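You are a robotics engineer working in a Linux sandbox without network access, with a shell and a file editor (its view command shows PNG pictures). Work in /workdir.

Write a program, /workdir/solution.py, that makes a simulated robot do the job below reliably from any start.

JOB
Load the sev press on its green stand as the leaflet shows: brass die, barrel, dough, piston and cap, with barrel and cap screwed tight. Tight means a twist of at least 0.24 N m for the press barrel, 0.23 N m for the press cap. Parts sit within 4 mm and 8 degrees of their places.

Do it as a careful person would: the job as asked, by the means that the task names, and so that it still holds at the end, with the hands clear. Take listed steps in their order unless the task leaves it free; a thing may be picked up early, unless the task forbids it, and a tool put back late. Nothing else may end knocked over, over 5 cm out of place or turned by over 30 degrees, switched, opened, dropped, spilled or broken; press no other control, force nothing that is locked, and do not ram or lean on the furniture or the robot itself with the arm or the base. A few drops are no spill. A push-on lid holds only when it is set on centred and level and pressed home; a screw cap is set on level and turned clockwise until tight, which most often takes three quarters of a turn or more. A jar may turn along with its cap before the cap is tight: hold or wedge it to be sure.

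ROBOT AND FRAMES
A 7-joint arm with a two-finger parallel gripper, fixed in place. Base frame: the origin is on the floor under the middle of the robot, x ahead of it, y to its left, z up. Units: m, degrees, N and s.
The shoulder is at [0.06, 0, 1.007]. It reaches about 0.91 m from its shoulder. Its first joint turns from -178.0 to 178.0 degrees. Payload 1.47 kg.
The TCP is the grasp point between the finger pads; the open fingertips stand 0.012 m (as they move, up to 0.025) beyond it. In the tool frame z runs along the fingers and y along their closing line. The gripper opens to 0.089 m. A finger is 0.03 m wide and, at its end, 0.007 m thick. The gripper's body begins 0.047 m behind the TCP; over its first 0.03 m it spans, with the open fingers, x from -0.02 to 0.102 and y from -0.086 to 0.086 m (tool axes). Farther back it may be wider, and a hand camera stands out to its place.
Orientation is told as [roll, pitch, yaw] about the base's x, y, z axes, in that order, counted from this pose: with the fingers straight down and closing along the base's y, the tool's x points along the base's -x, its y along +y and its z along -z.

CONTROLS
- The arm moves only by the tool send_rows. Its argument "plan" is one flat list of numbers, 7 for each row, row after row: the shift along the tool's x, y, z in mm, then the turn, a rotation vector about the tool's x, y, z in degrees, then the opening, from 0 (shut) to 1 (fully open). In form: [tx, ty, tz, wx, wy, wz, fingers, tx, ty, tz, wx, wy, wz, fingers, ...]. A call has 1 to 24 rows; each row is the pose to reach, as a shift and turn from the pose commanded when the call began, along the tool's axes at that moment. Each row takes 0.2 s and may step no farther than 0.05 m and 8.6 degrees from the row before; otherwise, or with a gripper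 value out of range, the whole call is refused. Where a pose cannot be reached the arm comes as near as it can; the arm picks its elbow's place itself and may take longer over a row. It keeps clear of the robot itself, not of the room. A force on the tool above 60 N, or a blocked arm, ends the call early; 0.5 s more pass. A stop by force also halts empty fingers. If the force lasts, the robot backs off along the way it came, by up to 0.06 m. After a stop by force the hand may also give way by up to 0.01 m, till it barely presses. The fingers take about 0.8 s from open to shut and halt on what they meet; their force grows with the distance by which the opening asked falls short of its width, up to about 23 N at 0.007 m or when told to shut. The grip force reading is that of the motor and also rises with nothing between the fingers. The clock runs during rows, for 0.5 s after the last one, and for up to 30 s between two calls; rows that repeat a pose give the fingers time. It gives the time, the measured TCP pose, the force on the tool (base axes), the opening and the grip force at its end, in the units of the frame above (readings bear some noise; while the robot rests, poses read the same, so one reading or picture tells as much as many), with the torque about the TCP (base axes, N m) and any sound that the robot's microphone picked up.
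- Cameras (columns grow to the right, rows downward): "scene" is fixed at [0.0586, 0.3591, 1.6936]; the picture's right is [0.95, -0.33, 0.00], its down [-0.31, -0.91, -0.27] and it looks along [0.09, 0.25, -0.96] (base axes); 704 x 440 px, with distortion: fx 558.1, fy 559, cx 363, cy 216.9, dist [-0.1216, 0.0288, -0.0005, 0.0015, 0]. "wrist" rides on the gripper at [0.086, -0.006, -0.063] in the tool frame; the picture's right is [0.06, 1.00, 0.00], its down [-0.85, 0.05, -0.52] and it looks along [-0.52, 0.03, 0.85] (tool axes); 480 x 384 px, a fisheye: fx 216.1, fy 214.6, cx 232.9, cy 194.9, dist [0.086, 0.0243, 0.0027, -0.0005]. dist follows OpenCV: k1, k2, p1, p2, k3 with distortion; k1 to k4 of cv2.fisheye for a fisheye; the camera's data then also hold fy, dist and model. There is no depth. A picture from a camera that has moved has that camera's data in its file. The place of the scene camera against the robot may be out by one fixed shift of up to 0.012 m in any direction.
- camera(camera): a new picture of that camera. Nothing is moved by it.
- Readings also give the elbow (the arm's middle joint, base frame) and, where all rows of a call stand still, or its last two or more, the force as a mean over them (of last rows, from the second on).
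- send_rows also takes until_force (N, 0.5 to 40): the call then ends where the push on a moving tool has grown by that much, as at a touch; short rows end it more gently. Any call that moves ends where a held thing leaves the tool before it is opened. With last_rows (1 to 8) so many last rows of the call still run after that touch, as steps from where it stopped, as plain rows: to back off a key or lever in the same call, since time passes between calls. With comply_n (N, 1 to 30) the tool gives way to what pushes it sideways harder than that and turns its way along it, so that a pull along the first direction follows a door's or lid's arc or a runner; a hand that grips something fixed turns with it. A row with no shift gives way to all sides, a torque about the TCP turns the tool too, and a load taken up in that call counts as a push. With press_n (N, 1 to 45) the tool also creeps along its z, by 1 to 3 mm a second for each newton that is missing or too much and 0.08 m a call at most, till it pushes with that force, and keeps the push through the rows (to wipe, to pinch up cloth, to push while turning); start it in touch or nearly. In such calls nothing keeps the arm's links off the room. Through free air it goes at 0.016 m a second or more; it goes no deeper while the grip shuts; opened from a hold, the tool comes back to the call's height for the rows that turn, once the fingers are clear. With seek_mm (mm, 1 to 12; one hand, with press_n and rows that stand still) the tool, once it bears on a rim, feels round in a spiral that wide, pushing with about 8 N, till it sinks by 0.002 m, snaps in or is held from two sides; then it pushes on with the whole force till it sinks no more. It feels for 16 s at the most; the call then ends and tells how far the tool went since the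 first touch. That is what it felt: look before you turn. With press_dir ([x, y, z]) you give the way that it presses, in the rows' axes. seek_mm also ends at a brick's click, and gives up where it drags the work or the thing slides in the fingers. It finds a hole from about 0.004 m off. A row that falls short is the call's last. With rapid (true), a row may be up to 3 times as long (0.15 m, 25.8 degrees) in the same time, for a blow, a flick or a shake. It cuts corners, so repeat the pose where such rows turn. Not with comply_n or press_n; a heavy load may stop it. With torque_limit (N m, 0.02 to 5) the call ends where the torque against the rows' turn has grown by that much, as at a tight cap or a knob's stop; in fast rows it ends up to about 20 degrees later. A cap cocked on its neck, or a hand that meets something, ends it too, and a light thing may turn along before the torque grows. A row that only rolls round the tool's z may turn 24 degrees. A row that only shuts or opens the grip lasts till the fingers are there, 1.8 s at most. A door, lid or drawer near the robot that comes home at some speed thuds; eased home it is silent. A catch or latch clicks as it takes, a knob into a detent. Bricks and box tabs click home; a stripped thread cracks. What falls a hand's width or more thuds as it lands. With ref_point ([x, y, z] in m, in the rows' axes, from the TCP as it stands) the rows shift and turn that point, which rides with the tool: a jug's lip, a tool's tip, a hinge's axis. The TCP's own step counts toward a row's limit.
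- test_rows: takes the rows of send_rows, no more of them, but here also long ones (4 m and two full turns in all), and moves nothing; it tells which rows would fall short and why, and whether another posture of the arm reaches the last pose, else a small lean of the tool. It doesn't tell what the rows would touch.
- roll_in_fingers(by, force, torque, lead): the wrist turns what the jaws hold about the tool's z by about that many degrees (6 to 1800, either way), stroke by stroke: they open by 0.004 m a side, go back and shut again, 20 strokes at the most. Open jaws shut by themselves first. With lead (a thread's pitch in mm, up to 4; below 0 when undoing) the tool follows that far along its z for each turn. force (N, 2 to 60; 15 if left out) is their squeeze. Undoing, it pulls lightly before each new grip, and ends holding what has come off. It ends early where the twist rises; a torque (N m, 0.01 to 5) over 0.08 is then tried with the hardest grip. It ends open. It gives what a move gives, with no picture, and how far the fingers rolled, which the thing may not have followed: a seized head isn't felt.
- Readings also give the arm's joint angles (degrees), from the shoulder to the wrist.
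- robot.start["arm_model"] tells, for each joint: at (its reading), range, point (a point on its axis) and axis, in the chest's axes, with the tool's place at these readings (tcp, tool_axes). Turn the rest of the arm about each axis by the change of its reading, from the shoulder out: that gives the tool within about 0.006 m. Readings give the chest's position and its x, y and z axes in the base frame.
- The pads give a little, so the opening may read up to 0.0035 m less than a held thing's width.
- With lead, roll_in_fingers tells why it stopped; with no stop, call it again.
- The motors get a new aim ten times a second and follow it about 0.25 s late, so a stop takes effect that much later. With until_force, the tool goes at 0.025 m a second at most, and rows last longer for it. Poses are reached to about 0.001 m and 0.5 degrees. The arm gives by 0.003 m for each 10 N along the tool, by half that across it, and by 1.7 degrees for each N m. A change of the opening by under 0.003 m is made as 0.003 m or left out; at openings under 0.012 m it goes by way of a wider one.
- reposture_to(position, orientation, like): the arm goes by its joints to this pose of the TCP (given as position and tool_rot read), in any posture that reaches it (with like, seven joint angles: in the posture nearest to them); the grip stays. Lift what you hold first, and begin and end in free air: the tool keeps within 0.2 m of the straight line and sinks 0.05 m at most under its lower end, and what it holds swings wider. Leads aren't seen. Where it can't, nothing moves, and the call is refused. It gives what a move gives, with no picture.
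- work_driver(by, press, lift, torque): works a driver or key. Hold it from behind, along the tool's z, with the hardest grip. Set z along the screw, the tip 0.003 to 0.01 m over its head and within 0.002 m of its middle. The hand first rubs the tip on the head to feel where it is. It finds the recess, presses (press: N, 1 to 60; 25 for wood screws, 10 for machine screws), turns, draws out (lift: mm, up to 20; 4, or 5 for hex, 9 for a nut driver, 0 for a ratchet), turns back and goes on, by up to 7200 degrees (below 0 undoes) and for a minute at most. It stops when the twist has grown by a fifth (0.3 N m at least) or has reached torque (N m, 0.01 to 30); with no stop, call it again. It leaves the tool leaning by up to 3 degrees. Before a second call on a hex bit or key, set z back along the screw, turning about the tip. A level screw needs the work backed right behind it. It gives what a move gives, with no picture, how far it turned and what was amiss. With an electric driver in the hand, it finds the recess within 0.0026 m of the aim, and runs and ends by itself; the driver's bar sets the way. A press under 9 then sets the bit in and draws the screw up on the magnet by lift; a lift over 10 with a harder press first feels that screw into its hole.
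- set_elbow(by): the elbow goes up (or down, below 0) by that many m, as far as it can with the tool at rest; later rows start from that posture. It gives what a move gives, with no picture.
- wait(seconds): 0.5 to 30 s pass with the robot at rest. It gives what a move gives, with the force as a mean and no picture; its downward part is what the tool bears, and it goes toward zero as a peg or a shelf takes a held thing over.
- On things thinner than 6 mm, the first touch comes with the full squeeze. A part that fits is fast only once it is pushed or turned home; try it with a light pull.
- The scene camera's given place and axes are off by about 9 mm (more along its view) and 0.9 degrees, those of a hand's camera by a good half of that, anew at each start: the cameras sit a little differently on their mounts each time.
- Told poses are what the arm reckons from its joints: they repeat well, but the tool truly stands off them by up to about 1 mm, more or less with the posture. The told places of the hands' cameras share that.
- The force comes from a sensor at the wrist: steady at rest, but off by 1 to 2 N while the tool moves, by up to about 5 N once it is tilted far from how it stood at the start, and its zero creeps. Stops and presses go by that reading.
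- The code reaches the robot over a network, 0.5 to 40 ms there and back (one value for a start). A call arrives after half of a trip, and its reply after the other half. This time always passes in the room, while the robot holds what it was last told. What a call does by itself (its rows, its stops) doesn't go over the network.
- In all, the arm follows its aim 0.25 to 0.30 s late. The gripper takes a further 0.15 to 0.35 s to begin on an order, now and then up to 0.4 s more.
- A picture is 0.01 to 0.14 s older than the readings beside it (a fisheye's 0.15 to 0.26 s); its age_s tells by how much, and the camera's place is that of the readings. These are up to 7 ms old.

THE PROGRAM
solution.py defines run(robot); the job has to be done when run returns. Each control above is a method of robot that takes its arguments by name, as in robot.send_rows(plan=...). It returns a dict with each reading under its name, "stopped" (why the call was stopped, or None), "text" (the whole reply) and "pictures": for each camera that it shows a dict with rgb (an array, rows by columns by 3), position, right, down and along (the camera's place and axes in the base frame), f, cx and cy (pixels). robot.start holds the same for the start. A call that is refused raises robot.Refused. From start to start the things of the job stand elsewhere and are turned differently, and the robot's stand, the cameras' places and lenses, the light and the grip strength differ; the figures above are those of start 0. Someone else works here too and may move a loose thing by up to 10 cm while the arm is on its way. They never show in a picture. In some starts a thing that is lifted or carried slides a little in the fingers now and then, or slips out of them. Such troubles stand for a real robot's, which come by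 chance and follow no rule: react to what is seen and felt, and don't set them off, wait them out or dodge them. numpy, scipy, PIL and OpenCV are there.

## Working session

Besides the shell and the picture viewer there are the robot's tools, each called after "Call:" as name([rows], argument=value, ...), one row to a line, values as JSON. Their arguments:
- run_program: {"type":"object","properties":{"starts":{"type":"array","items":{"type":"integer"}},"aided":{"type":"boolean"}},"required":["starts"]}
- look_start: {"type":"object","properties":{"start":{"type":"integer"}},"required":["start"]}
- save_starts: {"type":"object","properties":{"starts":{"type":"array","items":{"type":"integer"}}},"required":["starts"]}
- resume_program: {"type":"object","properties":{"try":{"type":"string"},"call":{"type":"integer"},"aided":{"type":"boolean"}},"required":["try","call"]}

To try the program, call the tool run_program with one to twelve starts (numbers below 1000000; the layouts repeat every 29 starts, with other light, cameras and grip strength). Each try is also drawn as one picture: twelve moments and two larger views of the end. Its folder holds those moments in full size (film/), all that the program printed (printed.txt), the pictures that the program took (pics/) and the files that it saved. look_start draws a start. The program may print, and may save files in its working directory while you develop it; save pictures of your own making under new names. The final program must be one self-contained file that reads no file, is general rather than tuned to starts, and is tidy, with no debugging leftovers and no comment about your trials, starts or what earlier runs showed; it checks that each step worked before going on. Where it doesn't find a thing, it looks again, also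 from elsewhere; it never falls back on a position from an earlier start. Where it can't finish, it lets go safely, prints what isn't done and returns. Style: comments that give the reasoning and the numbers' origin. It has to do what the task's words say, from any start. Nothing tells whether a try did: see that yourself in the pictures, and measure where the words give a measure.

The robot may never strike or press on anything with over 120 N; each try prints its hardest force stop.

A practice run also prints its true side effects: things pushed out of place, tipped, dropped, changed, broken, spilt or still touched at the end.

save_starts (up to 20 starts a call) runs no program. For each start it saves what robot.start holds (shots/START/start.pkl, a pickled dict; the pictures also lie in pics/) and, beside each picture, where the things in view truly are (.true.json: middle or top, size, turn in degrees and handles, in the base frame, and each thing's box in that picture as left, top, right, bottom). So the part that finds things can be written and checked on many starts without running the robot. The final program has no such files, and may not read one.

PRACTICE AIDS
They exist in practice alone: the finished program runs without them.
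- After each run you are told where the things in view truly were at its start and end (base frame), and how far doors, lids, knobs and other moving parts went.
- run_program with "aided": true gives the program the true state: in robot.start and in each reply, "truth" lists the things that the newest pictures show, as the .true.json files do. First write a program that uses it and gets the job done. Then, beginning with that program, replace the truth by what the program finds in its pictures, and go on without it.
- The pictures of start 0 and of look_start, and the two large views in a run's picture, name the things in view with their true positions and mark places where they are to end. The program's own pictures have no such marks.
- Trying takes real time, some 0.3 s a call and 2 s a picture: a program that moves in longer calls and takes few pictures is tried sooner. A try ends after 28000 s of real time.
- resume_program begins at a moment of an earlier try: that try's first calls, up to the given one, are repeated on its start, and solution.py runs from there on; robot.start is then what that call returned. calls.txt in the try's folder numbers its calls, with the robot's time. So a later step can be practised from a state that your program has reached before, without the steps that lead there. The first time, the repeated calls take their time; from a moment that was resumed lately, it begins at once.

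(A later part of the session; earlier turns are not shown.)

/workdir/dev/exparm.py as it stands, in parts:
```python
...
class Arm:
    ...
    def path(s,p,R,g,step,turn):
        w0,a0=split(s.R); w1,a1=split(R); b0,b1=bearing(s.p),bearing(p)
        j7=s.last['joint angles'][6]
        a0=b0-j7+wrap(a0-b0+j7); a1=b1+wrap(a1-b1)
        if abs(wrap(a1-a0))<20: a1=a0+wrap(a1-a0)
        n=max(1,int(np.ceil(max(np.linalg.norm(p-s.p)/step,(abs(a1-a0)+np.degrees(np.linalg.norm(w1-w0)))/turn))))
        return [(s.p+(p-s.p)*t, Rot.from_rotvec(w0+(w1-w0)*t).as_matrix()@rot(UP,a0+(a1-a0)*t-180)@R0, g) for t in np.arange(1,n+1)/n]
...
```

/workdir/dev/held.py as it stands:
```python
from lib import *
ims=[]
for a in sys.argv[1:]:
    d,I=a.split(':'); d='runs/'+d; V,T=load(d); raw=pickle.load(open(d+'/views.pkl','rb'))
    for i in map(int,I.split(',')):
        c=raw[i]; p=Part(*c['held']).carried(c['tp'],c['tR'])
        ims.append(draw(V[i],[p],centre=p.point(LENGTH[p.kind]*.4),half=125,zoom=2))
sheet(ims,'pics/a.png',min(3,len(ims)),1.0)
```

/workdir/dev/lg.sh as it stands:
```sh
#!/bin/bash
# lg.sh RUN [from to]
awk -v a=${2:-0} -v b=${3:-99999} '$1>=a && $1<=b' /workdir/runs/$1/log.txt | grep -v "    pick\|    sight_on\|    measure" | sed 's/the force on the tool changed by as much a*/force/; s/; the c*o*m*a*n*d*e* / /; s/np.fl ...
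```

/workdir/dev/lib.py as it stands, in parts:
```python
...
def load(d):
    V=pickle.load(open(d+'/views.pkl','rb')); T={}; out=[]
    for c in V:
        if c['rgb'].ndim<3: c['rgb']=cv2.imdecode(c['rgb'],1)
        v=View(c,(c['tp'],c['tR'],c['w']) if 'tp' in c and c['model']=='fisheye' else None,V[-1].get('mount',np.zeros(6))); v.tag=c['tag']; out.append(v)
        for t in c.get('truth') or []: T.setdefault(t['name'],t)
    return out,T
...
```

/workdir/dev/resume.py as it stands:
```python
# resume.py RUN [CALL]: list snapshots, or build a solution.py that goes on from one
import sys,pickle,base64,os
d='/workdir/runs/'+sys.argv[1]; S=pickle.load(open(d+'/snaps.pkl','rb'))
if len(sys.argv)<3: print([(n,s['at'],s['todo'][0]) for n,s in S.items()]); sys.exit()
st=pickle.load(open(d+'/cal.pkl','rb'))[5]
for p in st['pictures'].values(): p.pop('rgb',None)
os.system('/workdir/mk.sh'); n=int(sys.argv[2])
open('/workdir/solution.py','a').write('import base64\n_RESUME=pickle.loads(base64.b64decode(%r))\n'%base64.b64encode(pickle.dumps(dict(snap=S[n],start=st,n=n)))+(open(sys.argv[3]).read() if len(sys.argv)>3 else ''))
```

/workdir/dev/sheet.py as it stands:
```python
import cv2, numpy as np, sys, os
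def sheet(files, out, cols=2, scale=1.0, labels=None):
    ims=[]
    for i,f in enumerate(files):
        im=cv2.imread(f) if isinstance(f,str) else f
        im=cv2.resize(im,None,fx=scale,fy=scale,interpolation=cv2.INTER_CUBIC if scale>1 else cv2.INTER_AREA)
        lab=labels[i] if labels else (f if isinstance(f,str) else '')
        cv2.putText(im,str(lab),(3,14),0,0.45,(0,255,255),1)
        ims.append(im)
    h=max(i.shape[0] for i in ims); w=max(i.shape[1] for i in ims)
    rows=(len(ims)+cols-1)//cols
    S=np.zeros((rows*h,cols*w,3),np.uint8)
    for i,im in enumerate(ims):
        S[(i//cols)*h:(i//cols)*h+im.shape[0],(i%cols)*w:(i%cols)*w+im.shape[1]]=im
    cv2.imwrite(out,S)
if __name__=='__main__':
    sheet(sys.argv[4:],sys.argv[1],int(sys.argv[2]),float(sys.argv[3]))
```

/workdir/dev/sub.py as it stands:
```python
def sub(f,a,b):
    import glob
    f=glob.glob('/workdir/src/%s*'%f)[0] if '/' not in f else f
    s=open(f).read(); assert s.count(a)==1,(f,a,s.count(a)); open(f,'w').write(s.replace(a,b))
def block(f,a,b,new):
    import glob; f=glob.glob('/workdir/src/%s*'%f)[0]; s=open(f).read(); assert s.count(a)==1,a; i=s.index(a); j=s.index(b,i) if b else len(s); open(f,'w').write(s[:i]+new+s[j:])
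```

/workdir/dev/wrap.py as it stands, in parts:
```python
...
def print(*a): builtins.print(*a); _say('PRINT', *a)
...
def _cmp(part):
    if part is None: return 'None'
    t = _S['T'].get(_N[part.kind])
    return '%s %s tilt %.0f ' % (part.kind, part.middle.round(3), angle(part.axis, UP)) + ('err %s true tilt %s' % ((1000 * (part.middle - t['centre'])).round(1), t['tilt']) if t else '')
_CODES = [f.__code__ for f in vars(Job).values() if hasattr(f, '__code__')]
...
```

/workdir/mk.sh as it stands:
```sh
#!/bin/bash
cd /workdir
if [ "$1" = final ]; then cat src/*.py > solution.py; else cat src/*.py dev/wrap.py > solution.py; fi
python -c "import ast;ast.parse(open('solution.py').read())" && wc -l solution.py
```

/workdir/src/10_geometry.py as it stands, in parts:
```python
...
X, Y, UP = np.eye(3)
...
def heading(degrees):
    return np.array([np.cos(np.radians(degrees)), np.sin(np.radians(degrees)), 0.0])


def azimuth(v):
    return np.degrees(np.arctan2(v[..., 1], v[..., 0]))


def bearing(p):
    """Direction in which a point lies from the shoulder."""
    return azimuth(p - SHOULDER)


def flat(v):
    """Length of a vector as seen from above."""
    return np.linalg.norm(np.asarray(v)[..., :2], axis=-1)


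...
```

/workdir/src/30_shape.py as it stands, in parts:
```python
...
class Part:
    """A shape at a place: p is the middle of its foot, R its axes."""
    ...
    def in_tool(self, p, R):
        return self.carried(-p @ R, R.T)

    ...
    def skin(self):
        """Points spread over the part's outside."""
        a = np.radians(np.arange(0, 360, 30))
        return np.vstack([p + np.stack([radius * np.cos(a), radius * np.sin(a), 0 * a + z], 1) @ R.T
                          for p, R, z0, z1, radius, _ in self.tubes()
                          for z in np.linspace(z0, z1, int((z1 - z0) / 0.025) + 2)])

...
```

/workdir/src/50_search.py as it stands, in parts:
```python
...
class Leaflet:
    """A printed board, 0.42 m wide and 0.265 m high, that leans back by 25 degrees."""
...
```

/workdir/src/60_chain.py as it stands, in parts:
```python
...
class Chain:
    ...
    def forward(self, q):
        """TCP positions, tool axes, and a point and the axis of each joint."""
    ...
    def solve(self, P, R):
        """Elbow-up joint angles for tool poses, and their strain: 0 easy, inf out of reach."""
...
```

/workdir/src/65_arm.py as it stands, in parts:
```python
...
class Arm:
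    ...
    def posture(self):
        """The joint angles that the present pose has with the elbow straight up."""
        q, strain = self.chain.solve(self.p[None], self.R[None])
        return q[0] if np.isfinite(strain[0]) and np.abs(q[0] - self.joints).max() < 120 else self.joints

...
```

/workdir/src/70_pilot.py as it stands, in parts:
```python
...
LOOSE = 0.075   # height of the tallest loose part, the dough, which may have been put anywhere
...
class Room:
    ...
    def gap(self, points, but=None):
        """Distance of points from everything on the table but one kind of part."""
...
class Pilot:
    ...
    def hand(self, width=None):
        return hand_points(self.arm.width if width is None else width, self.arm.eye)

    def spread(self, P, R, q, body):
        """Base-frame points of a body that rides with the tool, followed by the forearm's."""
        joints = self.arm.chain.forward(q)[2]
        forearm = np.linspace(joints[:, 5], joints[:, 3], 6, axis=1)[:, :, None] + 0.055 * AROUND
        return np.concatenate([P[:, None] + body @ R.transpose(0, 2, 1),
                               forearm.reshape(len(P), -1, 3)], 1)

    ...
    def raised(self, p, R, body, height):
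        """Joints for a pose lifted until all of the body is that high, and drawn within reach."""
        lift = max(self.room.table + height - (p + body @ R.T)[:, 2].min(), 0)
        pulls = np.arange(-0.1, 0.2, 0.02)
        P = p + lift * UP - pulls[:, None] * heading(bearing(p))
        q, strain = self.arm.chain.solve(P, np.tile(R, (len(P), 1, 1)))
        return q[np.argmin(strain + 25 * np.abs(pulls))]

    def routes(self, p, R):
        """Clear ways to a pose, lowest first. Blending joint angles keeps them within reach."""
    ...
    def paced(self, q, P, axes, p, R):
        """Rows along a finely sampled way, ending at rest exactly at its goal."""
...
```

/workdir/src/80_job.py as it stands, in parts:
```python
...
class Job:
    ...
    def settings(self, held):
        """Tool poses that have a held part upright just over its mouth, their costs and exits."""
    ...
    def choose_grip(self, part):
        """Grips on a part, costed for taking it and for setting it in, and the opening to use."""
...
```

Call:
run_program(starts=[1,3,4,5,6,8,9,10], aided=true)

```text
start 1: the program ran to its end; ended at 595 s after 325 calls; force stops 0; side effects: none; picture: runs/022_start1/film.png
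truly, at the start (base frame, m): brass sev die middle [0.337, 0.567, 0.769], turned -140.0 degrees; gram flour dough middle [0.175, 0.622, 0.78], turned 167.0 degrees; press piston middle [0.37, 0.411, 0.762], turned -169.0 degrees; press barrel middle [0.552, 0.378, 0.773], turned 6.0 degrees; press cap middle [0.476, 0.444, 0.768], turned -142.0 degrees; steel gathiya die middle [0.267, 0.499, 0.769], turned 44.0 degrees; die rest middle [0.3, 0.532, 0.756], turned -46.0 degrees; dough saucer middle [0.43, 0.317, 0.75], turned 74.0 degrees; peanut chikki bar middle [0.206, 0.74, 0.755], turned -89.0 degrees
truly, at the end (base frame, m): press barrel middle [0.432, 0.536, 0.872], turned -100.0 degrees; press cap middle [0.432, 0.536, 0.959], turned -82.0 degrees; steel gathiya die middle [0.267, 0.499, 0.769], turned 44.0 degrees; dough saucer middle [0.43, 0.317, 0.75], turned 74.0 degrees; die rest middle [0.3, 0.532, 0.756], turned -46.0 degrees
truly, parts that move: teal mailer right lid wing turns from 90 (shut) to 0 (open) degrees: 0 at the start, 0 to 0 on the way, 0 at the end; teal mailer right inner wall turns from 90 (shut) to 0 (open) degrees: 0 at the start, 0 to 0 on the way, 0 at the end; teal mailer right back ear turns from 90 (shut) to 0 (open) degrees: 0 at the start, 0 to 0 on the way, 0 at the end; teal mailer right wall top turns from 90 (shut) to 0 (open) degrees: 0 at the start, 0 to 0 on the way, 0 at the end; teal mailer right outer wall turns from 90 (shut) to 0 (open) degrees: -0 at the start, -0 to -0 on the way, -0 at the end; teal mailer right front ear turns from 90 (shut) to 0 (open) degrees: -0 at the start, -0 to -0 on the way, -0 at the end
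die: done
barrel: done
dough: done
piston: done
cap: done

start 3: the program ran to its end; ended at 603 s after 334 calls; force stops 0; side effects: none; picture: runs/022_start3/film.png
truly, at the start (base frame, m): brass sev die middle [0.276, 0.459, 0.777], turned -127.0 degrees; gram flour dough middle [0.446, 0.471, 0.787], turned -103.0 degrees; press piston middle [0.466, 0.298, 0.769], turned 96.0 degrees; press barrel middle [0.532, 0.413, 0.78], turned -94.0 degrees; press cap middle [0.384, 0.544, 0.773], turned 32.0 degrees; steel gathiya die middle [0.197, 0.417, 0.777], turned 25.0 degrees; die rest middle [0.236, 0.435, 0.765], turned -65.0 degrees; peanut chikki bar middle [0.14, 0.708, 0.763], turned 8.0 degrees; teal mailer right inner wall middle [0.014, 0.658, 0.755], turned to 0.0 degrees (shut 90.0, open 0.0)
truly, at the end (base frame, m): press cap middle [0.376, 0.425, 0.968], turned -84.0 degrees; steel gathiya die middle [0.197, 0.417, 0.777], turned 25.0 degrees; die rest middle [0.236, 0.435, 0.765], turned -65.0 degrees; dough saucer middle [0.362, 0.172, 0.758], turned 55.0 degrees
truly, parts that move: teal mailer right inner wall turns from 90 (shut) to 0 (open) degrees: 0 at the start, 0 to 0 on the way, 0 at the end; teal mailer right wall top turns from 90 (shut) to 0 (open) degrees: 0 at the start, 0 to 0 on the way, 0 at the end; teal mailer right outer wall turns from 90 (shut) to 0 (open) degrees: -0 at the start, -0 to -0 on the way, -0 at the end; teal mailer right back ear turns from 90 (shut) to 0 (open) degrees: 0 at the start, 0 to 0 on the way, 0 at the end; teal mailer right front ear turns from 90 (shut) to 0 (open) degrees: -0 at the start, -0 to -0 on the way, -0 at the end; teal mailer right lid wing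 turns from 90 (shut) to 0 (open) degrees: 0 at the start, 0 to 0 on the way, 0 at the end
die: done
barrel: done
dough: done
piston: done
cap: done

start 4: the program ran to its end; ended at 1021 s after 622 calls; force stops 0; side effects: none; picture: runs/022_start4/film.png
truly, at the start (base frame, m): brass sev die middle [0.74, 0.128, 0.77], turned -157.0 degrees; gram flour dough middle [0.394, -0.087, 0.78], turned 76.0 degrees; press piston middle [0.492, 0.052, 0.762], turned 77.0 degrees; press barrel middle [0.596, -0.113, 0.773], turned -120.0 degrees; press cap middle [0.709, -0.018, 0.765], turned 124.0 degrees; dough saucer middle [0.494, -0.092, 0.75], turned 6.0 degrees
truly, at the end (base frame, m): press barrel middle [0.634, 0.05, 0.875], turned -86.0 degrees; press cap middle [0.634, 0.05, 0.965], turned 13.0 degrees; dough saucer middle [0.494, -0.092, 0.75], turned 6.0 degrees; steel gathiya die middle [0.652, 0.146, 0.77], turned -14.0 degrees; die rest middle [0.694, 0.135, 0.757], turned -104.0 degrees
truly, parts that move: teal mailer right lid wing turns from 90 (shut) to 0 (open) degrees: 0 at the start, 0 to 0 on the way, 0 at the end; teal mailer right inner wall turns from 90 (shut) to 0 (open) degrees: 0 at the start, 0 to 0 on the way, 0 at the end; teal mailer right back ear turns from 90 (shut) to 0 (open) degrees: 0 at the start, 0 to 0 on the way, 0 at the end; teal mailer tuck flap turns from 90 (shut) to 0 (open) degrees: -0 at the start, -0 to -0 on the way, -0 at the end; teal mailer right wall top turns from 90 (shut) to 0 (open) degrees: 0 at the start, 0 to 0 on the way, 0 at the end; teal mailer right outer wall turns from 90 (shut) to 0 (open) degrees: -0 at the start, -0 to -0 on the way, -0 at the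 end; teal mailer lid turns from 90 (shut) to 0 (open) degrees: -0 at the start, -0 to -0 on the way, -0 at the end; teal mailer right front ear turns from 90 (shut) to 0 (open) degrees: -0 at the start, -0 to -0 on the way, -0 at the end
die: done
solution.py:1040: UserWarning: Gimbal lock detected. Setting third angle to zero since it is not possible to uniquely determine all angles.
  index = self.travel(P, R, cost + turn / 1000)
barrel: done
dough: done
piston: done
cap: it slipped out of the fingers
cap: it would not go in
cap: it slipped out of the fingers
cap: done

start 5: the program ran to its end; ended at 485 s after 269 calls; force stops 0; side effects: sev cap is still touched; picture: runs/022_start5/film.png
truly, at the start (base frame, m): brass sev die middle [0.571, 0.237, 0.762], turned -38.0 degrees; gram flour dough middle [0.386, 0.187, 0.777], turned 81.0 degrees; press piston middle [0.378, 0.056, 0.758], turned 108.0 degrees; press barrel middle [0.711, -0.005, 0.769], turned -11.0 degrees; press cap middle [0.492, 0.028, 0.764], turned 116.0 degrees; dough saucer middle [0.389, -0.078, 0.746], turned -10.0 degrees
truly, at the end (base frame, m): press piston middle [0.575, 0.03, 0.908], turned 104.0 degrees; press barrel middle [0.575, 0.031, 0.874], turned 50.0 degrees; press cap middle [0.475, 0.033, 1.087], turned 61.0 degrees; dough saucer middle [0.389, -0.078, 0.746], turned -10.0 degrees; steel gathiya die middle [0.483, 0.264, 0.762], turned -18.0 degrees; die rest middle [0.528, 0.249, 0.751], turned -108.0 degrees; leaflet middle [0.835, 0.007, 0.874], turned -101.0 degrees
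truly, parts that move: teal mailer right lid wing turns from 90 (shut) to 0 (open) degrees: 0 at the start, 0 to 0 on the way, 0 at the end; teal mailer tuck flap turns from 90 (shut) to 0 (open) degrees: -0 at the start, -0 to -0 on the way, -0 at the end; teal mailer right back ear turns from 90 (shut) to 0 (open) degrees: 0 at the start, 0 to 0 on the way, 0 at the end; teal mailer lid turns from 90 (shut) to 0 (open) degrees: -0 at the start, -0 to -0 on the way, -0 at the end; teal mailer right inner wall turns from 90 (shut) to 0 (open) degrees: 0 at the start, 0 to 0 on the way, 0 at the end; teal mailer back wall turns from 90 (shut) to 0 (open) degrees: -0 at the start, -0 to -0 on the way, -0 at the end; teal mailer right wall top turns from 90 (shut) to 0 (open) degrees: 0 at the start, 0 to 0 on the way, 0 at the end
die: done
barrel: done
dough: done
piston: done
cap: no clear way was found
cap: no clear way was found
cap: no clear way was found
cap: no clear way was found
cap: no clear way was found
cap: no clear way was found
cap: no clear way was found
cap: no clear way was found
Stopped at the cap: it could not be put in. Not done: cap.

start 6: the program ran to its end; ended at 485 s after 260 calls; force stops 8, the hardest at 102 N; side effects: sev piston is still touched; sev barrel is still touched; picture: runs/022_start6/film.png
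truly, at the start (base frame, m): brass sev die middle [0.289, 0.705, 0.776], turned 65.0 degrees; gram flour dough middle [0.388, 0.615, 0.789], turned 165.0 degrees; press piston middle [0.411, 0.462, 0.768], turned -55.0 degrees; press barrel middle [0.598, 0.466, 0.779], turned 79.0 degrees; press cap middle [0.311, 0.52, 0.771], turned 159.0 degrees; dough saucer middle [0.445, 0.328, 0.757], turned 77.0 degrees
truly, at the end (base frame, m): press piston middle [0.435, 0.551, 0.916], turned 56.0 degrees; press barrel middle [0.434, 0.55, 0.878], turned 94.0 degrees; press cap middle [0.311, 0.52, 0.771], turned 159.0 degrees; leaflet middle [0.493, 0.76, 0.885], turned -57.0 degrees; steel gathiya die middle [0.232, 0.636, 0.776], turned 52.0 degrees; die rest middle [0.259, 0.669, 0.763], turned -38.0 degrees; dough saucer middle [0.445, 0.328, 0.757], turned 77.0 degrees; peanut chikki bar middle [0.199, 0.78, 0.761], turned -63.0 degrees
truly, parts that move: teal mailer right lid wing turns from 90 (shut) to 0 (open) degrees: 0 at the start, 0 to 0 on the way, 0 at the end; teal mailer tuck flap turns from 90 (shut) to 0 (open) degrees: -0 at the start, -0 to -0 on the way, -0 at the end; teal mailer right back ear turns from 90 (shut) to 0 (open) degrees: 0 at the start, 0 to 0 on the way, 0 at the end; teal mailer lid turns from 90 (shut) to 0 (open) degrees: -0 at the start, -0 to -0 on the way, -0 at the end; teal mailer right inner wall turns from 90 (shut) to 0 (open) degrees: 0 at the start, 0 to 0 on the way, 0 at the end; teal mailer right wall top turns from 90 (shut) to 0 (open) degrees: 0 at the start, 0 to 0 on the way, 0 at the end; teal mailer back wall turns from 90 (shut) to 0 (open) degrees: -0 at the start, -0 to -0 on the way, -0 at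 the end
die: done
barrel: done
dough: it slipped out of the fingers
dough: done
piston: the arm met something
piston: the arm met something
piston: the arm met something
piston: the arm met something
piston: the arm met something
piston: the arm met something
piston: the arm met something
piston: the arm met something
piston: the arm met something
Stopped at the piston: it could not be put in. Not done: piston, cap.

start 8: the program ran to its end; ended at 844 s after 484 calls; force stops 0; side effects: none; picture: runs/022_start8/film.png
truly, at the start (base frame, m): brass sev die middle [0.185, 0.737, 0.766], turned 68.0 degrees; gram flour dough middle [0.439, 0.471, 0.776], turned -176.0 degrees; press piston middle [0.15, 0.373, 0.759], turned 37.0 degrees; press barrel middle [0.315, 0.652, 0.769], turned 121.0 degrees; press cap middle [0.211, 0.52, 0.762], turned -2.0 degrees; steel gathiya die middle [0.175, 0.642, 0.766], turned 83.0 degrees; dough saucer middle [0.239, 0.352, 0.748], turned 23.0 degrees; die rest middle [0.181, 0.689, 0.754], turned -7.0 degrees; peanut chikki bar middle [0.048, 0.788, 0.753], turned 8.0 degrees
truly, at the end (base frame, m): press barrel middle [0.293, 0.554, 0.865], turned -64.0 degrees; press cap middle [0.293, 0.554, 0.949], turned -84.0 degrees; dough saucer middle [0.239, 0.352, 0.748], turned 23.0 degrees; steel gathiya die middle [0.175, 0.642, 0.766], turned 83.0 degrees
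truly, parts that move: teal mailer right front ear turns from 90 (shut) to 0 (open) degrees: -0 at the start, -0 to -0 on the way, -0 at the end; teal mailer right inner wall turns from 90 (shut) to 0 (open) degrees: 0 at the start, 0 to 0 on the way, 0 at the end; teal mailer right wall top turns from 90 (shut) to 0 (open) degrees: 0 at the start, 0 to 0 on the way, 0 at the end; teal mailer right outer wall turns from 90 (shut) to 0 (open) degrees: -0 at the start, -0 to -0 on the way, -0 at the end; teal mailer front wall turns from 90 (shut) to 0 (open) degrees: 0 at the start, 0 to 0 on the way, 0 at the end; teal mailer right back ear turns from 90 (shut) to 0 (open) degrees: 0 at the start, 0 to 0 on the way, 0 at the end
die: done
barrel: done
dough: the fingers missed it
dough: done
piston: it slipped out of the fingers
piston: done
cap: done

start 9: the program ran to its end; ended at 653 s after 364 calls; force stops 0; side effects: none; picture: runs/022_start9/film.png
truly, at the start (base frame, m): brass sev die middle [0.088, 0.711, 0.759], turned -112.0 degrees; gram flour dough middle [0.294, 0.547, 0.768], turned -141.0 degrees; press piston middle [0.36, 0.591, 0.751], turned -143.0 degrees; press barrel middle [0.242, 0.716, 0.761], turned 7.0 degrees; press cap middle [0.118, 0.51, 0.754], turned -154.0 degrees; dough saucer middle [0.253, 0.397, 0.74], turned 88.0 degrees
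truly, at the end (base frame, m): press barrel middle [0.256, 0.617, 0.853], turned 113.0 degrees; press cap middle [0.256, 0.617, 0.935], turned 145.0 degrees; dough saucer middle [0.253, 0.397, 0.74], turned 88.0 degrees; steel gathiya die middle [0.046, 0.632, 0.759], turned 60.0 degrees
truly, parts that move: teal mailer right inner wall turns from 90 (shut) to 0 (open) degrees: 0 at the start, 0 to 0 on the way, 0 at the end; teal mailer right outer wall turns from 90 (shut) to 0 (open) degrees: -0 at the start, -0 to -0 on the way, -0 at the end; teal mailer right front ear turns from 90 (shut) to 0 (open) degrees: -0 at the start, -0 to -0 on the way, -0 at the end; teal mailer right wall top turns from 90 (shut) to 0 (open) degrees: 0 at the start, 0 to 0 on the way, 0 at the end
die: done
barrel: no clear way was found
barrel: done
dough: done
piston: done
cap: done

start 10: the program ran to its end; ended at 728 s after 437 calls; force stops 0; side effects: none; picture: runs/022_start10/film.png
truly, at the start (base frame, m): brass sev die middle [0.283, 0.657, 0.763], turned 57.0 degrees; gram flour dough middle [0.384, 0.612, 0.772], turned 138.0 degrees; press piston middle [0.28, 0.348, 0.755], turned -60.0 degrees; press barrel middle [0.462, 0.429, 0.765], turned -2.0 degrees; press cap middle [0.251, 0.482, 0.758], turned -138.0 degrees; steel gathiya die middle [0.225, 0.577, 0.763], turned 54.0 degrees
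truly, at the end (base frame, m): 
truly, parts that move: teal mailer right inner wall turns from 90 (shut) to 0 (open) degrees: 0 at the start, 0 to 0 on the way, 0 at the end; teal mailer right wall top turns from 90 (shut) to 0 (open) degrees: 0 at the start, 0 to 0 on the way, 0 at the end; teal mailer right back ear turns from 90 (shut) to 0 (open) degrees: 0 at the start, 0 to 0 on the way, 0 at the end
die: done
barrel: done
dough: the fingers missed it
dough: done
piston: done
cap: done
```

```bash
cd /workdir; git add -A src dev/*.py; git commit -qm b; dev/lg.sh 022_start6 140 255 | grep -v "row [1-5]: force"| cut -c1-135; echo; dev/lg.sh 022_start5 245 | grep -v PRINT | head -12; python dev/resume.py 022_start6;  python dev/resume.py 022_start5
```

```text
153 289 stop row 15: the torque grew by the amount asked [0.4332, 0.5522, 0.9269] F [-0.5, 1.7, 0.2] Tz -0.16 w 0.0513 26.0 
155 292 tighten {'twists': [-0.16, 0.419], 'zero': 0.01}
155 292 tighten 0.41 
157 294 screw {'total': 652.502, 'stalls': 1, 'zero': 0.01}
157 294 screw True 
165 308 stop row 19: force [0.4195, 0.5311, 0.9513] F [0.0, 0.1, 0.4] Tz 0.01 w 0.0 22.1 
168 312 probe (173.4, 170.5) 
168 312 PRINT barrel: done
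175 319 locate dough [0.387 0.616 0.788] tilt 11 err [-1. 1.1 -1.1]/11 sup 0.70 v23 
175 319 choose_grip cost 0.44 slant 10 lean 6 cam 0.17 open 0.056 
182 331 squeeze_gently ((0.0426), (0.03702611732247899), 0.038, 2.5) 
185 335 sight_held True dough [0.386 0.617 0.824] tilt 15 err [-1.1 2.5 -0.1]/11 w 0.0380 3.0 v25 sup 0.70 x [ 3.2 0.4 0.2 -4. -0.4] 
188 339 sight_held False dough [0.434 0.552 0.984] tilt 0 err [-0. 2.6 0.4]/4 w 0.0380 2.6 v26 sup 0.67 x [-0.3 0.2 -0.5 1.1 -1.4] 
192 349 stop row 8: force [0.4325, 0.5456, 0.9544] F [-1.5, -0.3, 1.9] Tz 0.0 w 0.0352 11.9 
193 351 stop row 2: the held thing left the tool [0.4347, 0.545, 0.9541] F [-0.6, 0.5, 0.3] Tz -0.02 w 0.0373 0.1 
194 352 PRINT dough: it slipped out of the fingers
201 365 stop row 13: force [0.4331, 0.5517, 0.9171] F [0.0, 0.6, 1.0] Tz 0.01 w 0.0 22.6 
205 372 probe (139.3, 133.5) 
205 372 PRINT dough: done
212 380 locate piston [0.411 0.464 0.768] tilt 0 err [-0. 1.8 0.5]/0 sup 0.72 v28 
212 380 choose_grip cost 0.42 slant 10 lean 10 cam -0.17 open 0.028 
222 396 sight_held False piston [0.411 0.464 0.804] tilt 0 err [0.6 1.9 0.6]/0 w 0.0156 28.5 v30 sup 0.72 x [ 0.8 0.1 -1. -1.7 0.2] 
225 400 sight_held False piston [0.433 0.552 0.966] tilt 0 err [0.1 2.4 0.2]/0 w 0.0156 27.3 v31 sup 0.71 x [ 0.3 -0.1 0.5 0.7 -0.2] 
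231 413 stop row 10: the arm was blocked (hand on something ou [0.433, 0.5494, 0.9359] F [0.6, 2.3, -2.9] Tz -0.05 w 0.0168 0.0 
231 413 PRINT piston: the arm met something
236 424 stop row 3: the arm was blocked (hand on something out [0.4325, 0.5513, 0.9373] F [-2.2, -0.6, -6.1] Tz 0.01 w 0.0216 0.0 
236 424 PRINT piston: the arm met something
239 427 stop row 4: the force on the tool passed its limit at [0.4327, 0.5505, 0.9376] F [0.9, 2.9, -2.4] Tz 0.05 w 0.0223 0.0 
239 427 PRINT piston: the arm met something
242 438 stop row 4: the force on the tool passed its limit at [0.4329, 0.5502, 0.9378] F [2.3, 5.1, -2.4] Tz 0.05 w 0.0228 0.0 
242 438 PRINT piston: the arm met something
245 446 stop row 3: the force on the tool passed its limit at [0.433, 0.5497, 0.938] F [2.9, 4.6, -2.2] Tz 0.05 w 0.0228 0.1 
245 446 PRINT piston: the arm met something
248 454 stop row 3: the force on the tool passed its limit at [0.4332, 0.5496, 0.9381] F [2.0, 5.4, -1.9] Tz 0.0 w 0.0237 0.1 
248 454 PRINT piston: the arm met something
251 462 stop row 3: the force on the tool passed its limit at [0.4334, 0.5496, 0.9384] F [2.6, 5.4, -2.1] Tz 0.03 w 0.0232 0.1 
251 462 PRINT piston: the arm met something
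254 469 stop row 3: the force on the tool passed its limit at [0.4335, 0.5495, 0.9385] F [1.9, 5.5, -2.4] Tz -0.01 w 0.0239 0.0 
254 469 PRINT piston: the arm met something

246 433 probe (171.4, 164.8) 
253 442 locate cap [0.491 0.028 0.764] tilt 103 err [-1.5 -0. 0.4]/102 sup 0.66 v33 
253 442 choose_grip cost 2.13 slant 100 lean 20 cam 0.98 open 0.023 
266 462 sight_held False cap [0.491 0.028 0.799] tilt 103 err [-1.4 -0.1 -0.1]/102 w 0.0099 27.7 v35 sup 0.86 x [-0.2 -0.2 0.1 1.1 -2.7] 
269 485 cpu 49 pics 37
[(42, 'pick', 'die'), (57, 'set_in', 'die'), (80, 'pick', 'barrel'), (96, 'set_in', 'barrel'), (109, 'screwed_on', 'barrel'), (169, 'pick', 'dough'), (185, 'set_in', 'dough'), (206, 'pick', 'piston'), (222, 'set_in', 'piston'), (237, 'pick', 'piston'), (240, 'pick', 'piston'), (243, 'pick', 'piston'), (246, 'pick', 'piston'), (249, 'pick', 'piston'), (252, 'pick', 'piston'), (255, 'pick', 'piston')]
[(41, 'pick', 'die'), (58, 'set_in', 'die'), (79, 'pick', 'barrel'), (96, 'set_in', 'barrel'), (107, 'screwed_on', 'barrel'), (168, 'pick', 'dough'), (185, 'set_in', 'dough'), (207, 'pick', 'piston'), (224, 'set_in', 'piston'), (247, 'pick', 'cap'), (266, 'set_in', 'cap')]bash: git: command not found
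bash: git: command not found
```

```bash
cd /workdir && for k in 8 10; do dev/lg.sh 022_start$k | grep -B3 -A4 "missed it" | grep -v choose; done; dev/lg.sh 022_start8 | grep -B4 -A8 "slipped"| grep -v "row [0-9]*: force"; echo; dev/lg.sh 022_start9 | grep -B6 -A6 "no clear" | grep -v "row [0-9]*: force"; echo; dev/lg.sh 022_start4 | sed -n '/piston: done/,$p' | grep -v "row [0-9]*: force" | cut -c1-125 | awk '!(/sight_held False/ && n++>4)'
```

```text
239 429 locate dough [0.438 0.472 0.776] tilt 0 err [-1. 0.8 -0.3]/0 sup 0.88 v32 
249 445 squeeze_gently ((0.0414), (0.035200394095201586), 0.0347, 0.1) 
252 450 PRINT dough: the fingers missed it
275 471 take_stock steel die [0.175 0.641 0.764] 2; piston [0.151 0.372 0.758] 6; cap [0.211 0.518 0.76 ] 107; dough [0.361 0.484 0.776] 1 spots 35 (8
281 486 locate dough [0.36 0.485 0.776] tilt 0 err [-1. 0.2 0.1]/0 sup 0.85 v42 (8s)
290 502 squeeze_gently ((0.0414), (0.036028638662147505), 0.0372, 3.7) 
179 309 locate dough [0.384 0.612 0.772] tilt 0 sup 0.77 v23 
189 330 squeeze_gently ((0.041), (0.03487570332311337), 0.0349, 0.0) 
191 334 PRINT dough: the fingers missed it
213 357 take_stock steel die [0.223 0.576 0.761] 1; piston [0.279 0.348 0.756] 2; cap [0.25 0.482 0.757] 107; dough [0.324 0.605 0.77 ] 0 spots 5 (8s)
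219 372 locate dough [0.325 0.606 0.772] tilt 0 sup 0.78 v33 (8s)
227 385 squeeze_gently ((0.041), (0.03569630810718663), 0.0372, 3.4) 
317 549 PRINT dough: done
324 558 locate piston [0.15 0.373 0.76 ] tilt 0 err [0.2 0.1 0.6]/0 sup 0.76 v47 
324 558 choose_grip cost 0.21 slant 0 lean 0 cam -0.00 open 0.028 
334 576 stop row 7: the held thing left the tool [0.1492, 0.3732, 0.8137] F [0.0, 0.2, 0.2] Tz 0.02 w 0.0 22.5 
335 577 PRINT piston: it slipped out of the fingers
351 591 take_stock steel die [0.175 0.641 0.765] 1; cap [0.212 0.518 0.76 ] 107; piston [0.15 0.373 0.758] 4 spots 45 (8s)
357 606 locate piston [0.151 0.373 0.76 ] tilt 0 err [-0.2 -0. 0.9]/0 sup 0.81 v55 (8s)
357 606 choose_grip cost 0.20 slant 0 lean 0 cam -0.00 open 0.028 
369 626 sight_held False piston [0.151 0.373 0.794] tilt 0 err [-0.1 0. 0.4]/0 w 0.0157 28.1 v57 sup 0.77 x [-0.3 -0.2 0.9 -1.6 -0.4] 
372 631 sight_held False piston [0.293 0.553 0.953] tilt 0 err [-0.9 0.3 0.5]/0 w 0.0157 27.7 v58 sup 0.82 x [-0.5 -0. 1.2 -0.3 -0. ] 
380 646 set_in {'foot': 148.754, 'sunk': 0, 'offset': [0.0, 0.0, 0.0]}

 72 116 probe (74.0, 67.5) 
 72 116 PRINT die: done
 79 125 locate barrel [0.241 0.716 0.76 ] tilt 90 err [-1. -0.3 -1.1]/90 sup 0.95 v16 
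 79 125 choose_grip cost 5.10 slant 120 lean 30 cam -0.87 open 0.061 
 89 147 sight_held False barrel [0.241 0.716 0.796] tilt 90 err [-0.1 0.2 -0.1]/90 w 0.0488 27.7 v18 sup 0.75 x [ 0.7 -0.2 -0. 0.2 -1.2] 
 89 147 PRINT barrel: no clear way was found
 97 168 put_down 
104 177 locate barrel [0.353 0.475 0.761] tilt 90 err [-0.6 0.5 -0. ]/90 sup 0.89 v20 
104 177 choose_grip cost 0.27 slant 90 lean 0 cam 1.00 open 0.061 
113 191 sight_held False barrel [0.353 0.475 0.796] tilt 90 err [-0.6 0.8 -0. ]/90 w 0.0485 27.7 v22 sup 0.61 x [ 0.6 -0.3 -0.2 -0.2 -2.4] 

307 537 PRINT piston: done
315 547 locate cap [ 0.709 -0.018 0.765] tilt 109 err [ 0.2 -0. -0.4]/106 sup 0.61 v41 
315 547 choose_grip cost 0.43 slant 110 lean 1 cam 0.94 open 0.023 
324 563 stop row 6: the held thing left the tool [0.7126, -0.0157, 0.8033] F [-0.2, -0.5, -0.1] Tz -0.02 w 0.0 20.5 
325 564 PRINT cap: it slipped out of the fingers
341 578 take_stock steel die [0.651 0.145 0.768] 2; cap [ 0.711 -0.017 0.763] 106 spots 90 (5s)
348 593 locate cap [ 0.71 -0.017 0.765] tilt 107 err [ 0.3 -0.4 -0.2]/106 sup 0.70 v49 (6s)
348 593 choose_grip cost 0.44 slant 100 lean 7 cam 0.98 open 0.023 
357 609 sight_held False cap [ 0.71 -0.017 0.8 ] tilt 107 err [ 0. -0.3 -0.4]/106 w 0.0097 27.5 v51 sup 0.89 x [-0.1 -0.1 -0.
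361 618 sight_held True cap [0.636 0.051 0.996] tilt 6 err [1.6 3.3 0.7]/1 w 0.0097 27.9 v52 sup 0.85 x [-4.4 0.2 2.1 5.9 1.8
364 620 sight_held False cap [0.634 0.05 1. ] tilt 0 err [ 1.7 3.5 -0.1]/5 w 0.0097 27.3 v53 sup 0.83 x [ 0.5 -0.3 -0.1 0.1 -
371 629 sight_held False cap [0.634 0.05 1. ] tilt 0 err [2.2 3.7 0. ]/5 w 0.0097 28.5 v54 sup 0.84 x [ 0.5 -0.1 -0.4 0. -0.3
380 640 sight_held False cap [0.634 0.049 1. ] tilt 0 err [ 2. 3.6 -0.2]/5 w 0.0097 27.5 v55 sup 0.84 x [ 0.6 -0.3 -0.4 -0. -
387 649 sight_held False cap [0.634 0.049 1. ] tilt 0 err [2.1 4.3 0.3]/5 w 0.0097 27.6 v56 sup 0.81 x [ 0.4 -0.4 -0.5 0.1 -0
473 758 PRINT cap: it would not go in
482 779 put_down 
489 787 locate cap [0.536 0.287 0.764] tilt 107 err [-0.2 -0.8 -0.8]/106 sup 0.67 v68 
489 787 choose_grip cost 0.44 slant 110 lean 3 cam 0.94 open 0.023 
502 810 stop row 15: the held thing left the tool [0.5447, 0.1956, 0.9682] F [-0.8, -0.2, 0.6] Tz 0.02 w 0.0 21.5 {'heard': '
502 810 PRINT cap: it slipped out of the fingers
509 818 sight_on_press None v72 
525 833 take_stock steel die [0.651 0.145 0.769] 3; cap [0.46 0.099 0.764] 108 spots 43 (5s)
531 844 locate cap [0.459 0.099 0.766] tilt 107 err [ 0.4 -0.3 0.7]/106 sup 0.66 v79 (6s)
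531 844 choose_grip cost 0.40 slant 110 lean 3 cam 0.94 open 0.023 
546 872 sight_held True cap [0.634 0.049 0.997] tilt 2 err [-0.1 -0. 0.6]/1 w 0.0101 28.2 v82 sup 0.78 x [-3.9 0. -1.6 1.9 -1
556 887 set_in {'foot': 170.779, 'sunk': 0, 'offset': [0.0, 0.0, 0.0]}
564 901 sight_on_press cap [0.634 0.05 0.971] tilt 1 err [-0.2 -0.4 -1.1]/0 foot 169.1 v85 
598 993 stop row 16: the torque grew by the amount asked [0.6337, 0.0495, 1.0234] F [0.4, -0.5, 0.4] Tz -0.07 w 0.0145 27.8 
611 1006 tighten {'twists': [-0.07, 0.04, 0.13, 0.21, 0.27, 0.27, 0.31, 0.33, 0.36, 0.35, 0.36, 0.35, 0.41], 'zero': -0.02}
611 1006 tighten 0.43 
612 1008 screw {'total': 839.2, 'stalls': 1, 'zero': -0.02}
612 1008 screw True 
618 1014 sight_on_press cap [0.635 0.05 0.963] tilt 1 err [ 0.6 -0.4 -2. ]/0 foot 161.5 v87 
618 1014 PRINT cap: done
622 1021 cpu 58 pics 89
```

```bash
cd /workdir && python dev/held.py 022_start4:51,52,82; grep -h "sight_held True" runs/022_start*/log.txt | sed 's/  */ /g; s/.*True //; s/\[[^]]*\] tilt/tilt/; s/ true tilt /\//; s/ w .* v/ v/' | head -30
```

```text
piston tilt 2 v40 sup 0.84 x [-1.5 -0.1 1.6 -1.7 0. ] 
barrel tilt 91 err [-0.1 -0.4 1.7]/90 v18 sup 0.66 x [ 0.8 0.1 -1.7 -0.9 0.5] 
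dough tilt 0 err [ 1.4 -0.1 -0.4]/0 v25 sup 0.88 x [-1.6 0.2 1.7 0.3 0.1] 
barrel tilt 178 err [-1.6 -0.3 -0. ]/180 v25 sup 0.72 x [ 0.8 0.3 -1.7 -1.6 2.5] 
barrel tilt 1 err [-0.2 0.6 0.5]/2 v26 sup 0.76 x [ 0.6 -0.2 1.5 0.9 -2.7] 
dough tilt 0 err [ 1. -0.9 -0.8]/0 v33 sup 0.82 x [-2.3 -0. 0.4 0.3 0.1] 
cap tilt 6 err [1.6 3.3 0.7]/1 v52 sup 0.85 x [-4.4 0.2 2.1 5.9 1.8] 
cap tilt 2 err [-0.1 -0. 0.6]/1 v82 sup 0.78 x [-3.9 0. -1.6 1.9 -1.5] 
die tilt 0 err [-0.7 -0.1 -1.7]/0 v13 sup 0.89 x [-2.1 -0.3 0.1 -0.1 0.4] 
piston tilt 2 err [-0. 1. -1.5]/0 v30 sup 0.83 x [-1. 0.1 2.1 -1.8 -0.3] 
die tilt 13 err [-3.3 -2.4 -8.1]/0 v13 sup 0.70 x [ -3.6 -0.2 6.7 -12.5 0.7] 
dough tilt 15 err [-1.1 2.5 -0.1]/11 v25 sup 0.70 x [ 3.2 0.4 0.2 -4. -0.4] 
barrel tilt 91 err [ 0.3 -0.4 1.8]/90 v18 sup 0.66 x [ 0.4 -0.1 -1.7 -0.8 -0.4] 
barrel tilt 0 err [-0.8 -1.2 0.5]/179 v19 sup 0.76 x [-0.3 -0.1 3.1 0.3 -1.8] 
dough tilt 1 err [ 1.6 -0.5 -2.7]/0 v29 sup 0.86 x [-2.6 -0.2 2.5 0.9 0.1] 
piston tilt 1 err [-1.3 0.8 -1.4]/0 v34 sup 0.80 x [-0.5 -0.2 1.8 -1.4 -0. ] 
```

View /workdir/pics/a.png

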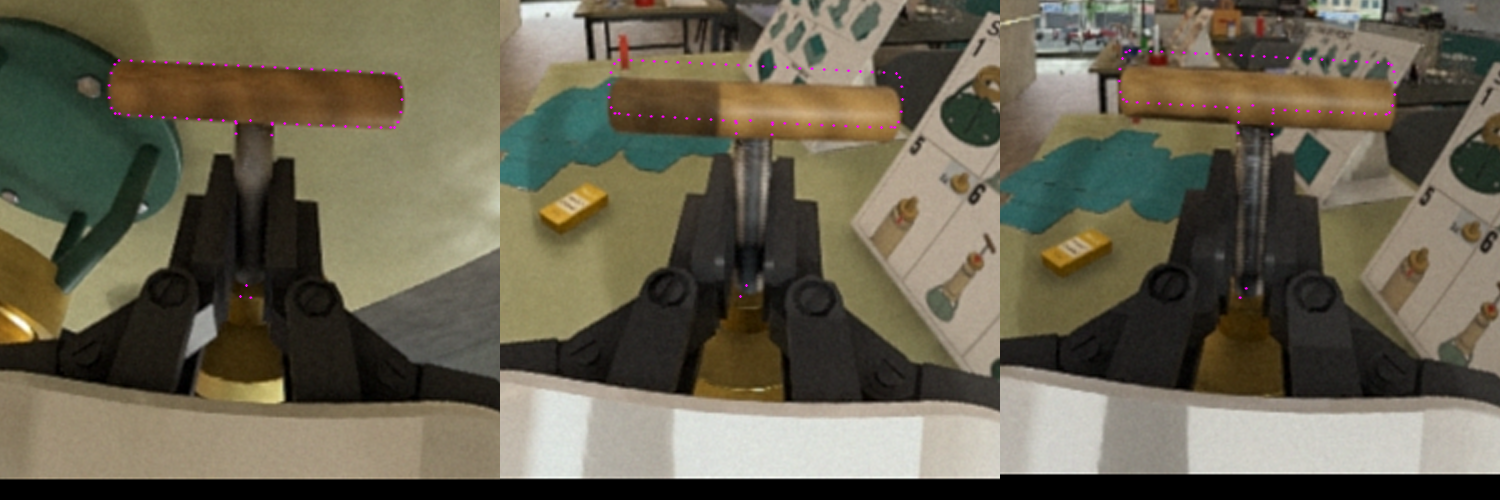

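```bash
cd /workdir && cat >> dev/lib.py <<'E'
def job_at(run,n):
    d='/workdir/runs/'+run; s=pickle.load(open(d+'/snaps.pkl','rb'))[n]
    class Rb: start=pickle.load(open(d+'/cal.pkl','rb'))[5]
    j=Job(Rb()); r=j.room; j.todo=s['todo']; r.press=[Part(*p) for p in s['press']]; j.stand=r.press[0]; r.table=j.stand.p[2]
    r.loose={p[0]:Part(*p) for p in s['loose']}; r.spots=s['spots']; j.arm.mount=s['mount']; j.pilot.held=s['held'] and Part(*s['held']); r.leaflet=Leaflet(*s['leaflet'])
    c=[c for c in pickle.load(open(d+'/views.pkl','rb')) if c['n']<=n][-1]; a=j.arm; a.p,a.R,a.width=s.get('pose') or (c['tp'],c['tR'],c['w']); a.joints=a.chain.solve(a.p[None],a.R[None])[0][0]
    return j
E
cat > dev/t18.py <<'E'
from lib import *
j=job_at('022_start5',266); P,R,c,e=j.settings(j.pilot.held); print(c.round(1)); a=j.arm; print(a.joints, len(j.room.spots))
for i in np.argsort(c)[:3]: print(i,len(list(j.pilot.routes(P[i],R[i]))))
print(j.pilot.held.p,j.pilot.held.axis)
j=job_at('022_start5',247); q=j.room.loose['cap']; P,R,c,o=j.choose_grip(q); i=c.argmin(); h=q.in_tool(P[i],R[i]); print(h.p,h.axis,j.settings(h)[2].round(1))
E
python dev/t18.py; python dev/held.py 022_start6:13,14
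```

```text
[inf inf inf 0.8 0.5 0.2 0.  0.  0.  0.  0.  inf inf inf inf inf inf inf inf inf inf inf inf inf inf 0.6 0.  0.  0.  0.  0.1 0.4 0.7 1.  inf inf]
[ 10.8131   8.0229   0.     137.205  -33.6034  36.5926   8.6953] 39
6 0
7 0
9 0
[-0.0551  0.      0.0051] [ 0.9854 -0.      0.1701]
[-0.0547  0.      0.0053] [ 0.9848 -0.      0.1736] [inf inf 0.1 0.1 0.1 0.1 0.1 0.2 0.5 0.8 inf inf inf inf inf 1.  0.7 0.4 0.1 0.1 0.1 0.1 0.1 0.4 inf inf inf inf inf inf inf inf inf inf inf inf]
```

View /workdir/pics/a.png

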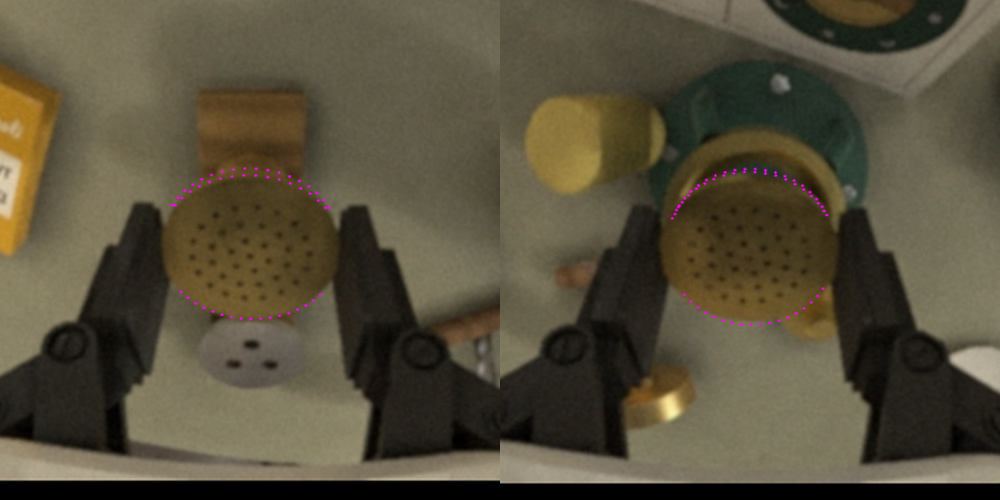

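```bash
cd /workdir && python - <<'E'
import sys; sys.path.insert(0,'dev')
from sub import *
block('70','    def raised','    def paced','''    def raised(self, p, R, body, height, aside):
        """Joints for a pose lifted until all of the body is that high, and drawn within reach."""
        lift = max(self.room.table + height - (p + body @ R.T)[:, 2].min(), 0)
        if aside and flat(p - self.room.press[0].p) > 0.04:
            p = p + aside * heading(azimuth(p - self.room.press[0].p))
        pulls = np.arange(-0.1, 0.2, 0.02)
        P = p + lift * UP - pulls[:, None] * heading(bearing(p))
        q, strain = self.arm.chain.solve(P, np.tile(R, (len(P), 1, 1)))
        return q[np.argmin(strain + 25 * np.abs(pulls))]

    def routes(self, p, R):
        """Clear ways to a pose, lowest first. Blending joint angles keeps them within reach."""
        arm, chain = self.arm, self.arm.chain
        body = np.vstack([self.hand()] + ([self.held.skin()] if self.held else []))
        start, goal = arm.posture(), chain.solve(p[None], R[None])[0][0]
        for flare, height, aside in itertools.product(
                (0.1, 0.01), (0, 0.11, 0.16, 0.22, 0.27, 0.33), (0, 0.05) if self.room.press else (0,)):
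            stops = [self.raised(*pose, body, height, aside) for pose in ((arm.p, arm.R), (p, R)) if height]
            stops = [start, *stops, goal]
            q = np.vstack([np.linspace(a, b, int(np.abs(b - a).max() / 2) + 2)
                           for a, b in zip(stops, stops[1:])])
            P, axes = chain.forward(q)[:2]
            points = self.spread(P, axes, q, body)
            gone = np.r_[0, np.linalg.norm(np.diff(points, axis=0), axis=2).max(1).cumsum()]

            def roomy(gap, need):  # the ends may be tight, but the way has to open out from there
                funnel = np.minimum(gap[0] + flare * gone, gap[-1] + flare * (gone[-1] - gone))
                return (gap >= np.minimum(funnel - 0.004, need)).all()

            if (roomy(points[..., 2].min(1) - self.room.table, LOOSE)
                    and roomy(self.room.gap(points).min(1), 0.02)):
                yield self.paced(q, P, axes, p, R)

''')
E
cat > dev/t18.py <<'E'
from lib import *
j=job_at('022_start5',266); P,R,c,e=j.settings(j.pilot.held)
body=np.vstack([j.pilot.hand(),j.pilot.held.skin()])
for i in np.argsort(c)[:3]:
    W=list(j.pilot.routes(P[i],R[i])); print(i,len(W))
    if W: print((1000*j.room.gap(W[0][0][:,None]+body@W[0][1].transpose(0,2,1)).min(1)).round().astype(int))
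E
python dev/t18.py; grep -h "  test" runs/022_start*/log.txt | sed 's/.*(row [0-9]*: //; s/;.*//' | sort | uniq -c; grep -h "reach\|REFUSED" runs/022_start*/log.txt | grep -v "  test" | cut -c1-250 | head -5; grep -h "probe" runs/022_start*/log.txt | sed 's/.*probe (//; s/)//' | awk -F, '{a[$2]=a[$2]" "$1} END{for(k in a) print k":"a[k]}'; grep -h "'total'" runs/022_start*/log.txt | sed "s/.*total': //; s/,.*//" | xargs; grep -h " tighten [0-9]" runs/022_start*/log.txt | awk '{print $4}' | xargs
```

```text
6 10
[-9 -4  3  6 10 15 22 30 30 30 30 30 30 30 30 30 30 30 30 30 30 30 30 30 30 30 30 30 30 30 30 30 30 30 25 25 25]
7 10
[-10  -5   3   6  10  15  21  30  30  30  30  30  30  30  30  30  30  30  30  30  30  30  30  30  30  30  30  30  30  30  30  30  30  30  25  25  25]
9 6
[-10  -5   3   6  10  15  21  30  30  30  30  30  30  30  30  30  30  30  30  30  30  30  30  30  30  30  30  30  30  30  30  30  30  30  25  25  25]
 67.5 : 73.7 73.9 73.7 73.7 73.8 73.3 73.8 74.0
 74.9 : 80.7 82.6 82.9 81.5 82.9 79.7 82.4 82.2
 170.5 : 179.4 174.2 180.6 173.8 181.1 174.0 174.1 181.3 174.1 180.1 174.6 179.3 173.4 173.7 181.0 173.9 180.7 174.0
 133.5 : 139.7 139.7 139.6 139.7 139.8 139.3 138.4 139.8
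 164.8 : 170.5 170.5 170.7 170.6 171.4 170.4 169.8
652.799 629.905 824.6 803.1 851.501 828.5 861.6 839.2 702.9 652.502 856.8 834.0 792.301 770.5
0.44 0.39 0.48 0.52 0.47 0.43 0.4 0.43 0.47 0.41 0.41 0.51 0.73 0.42
```

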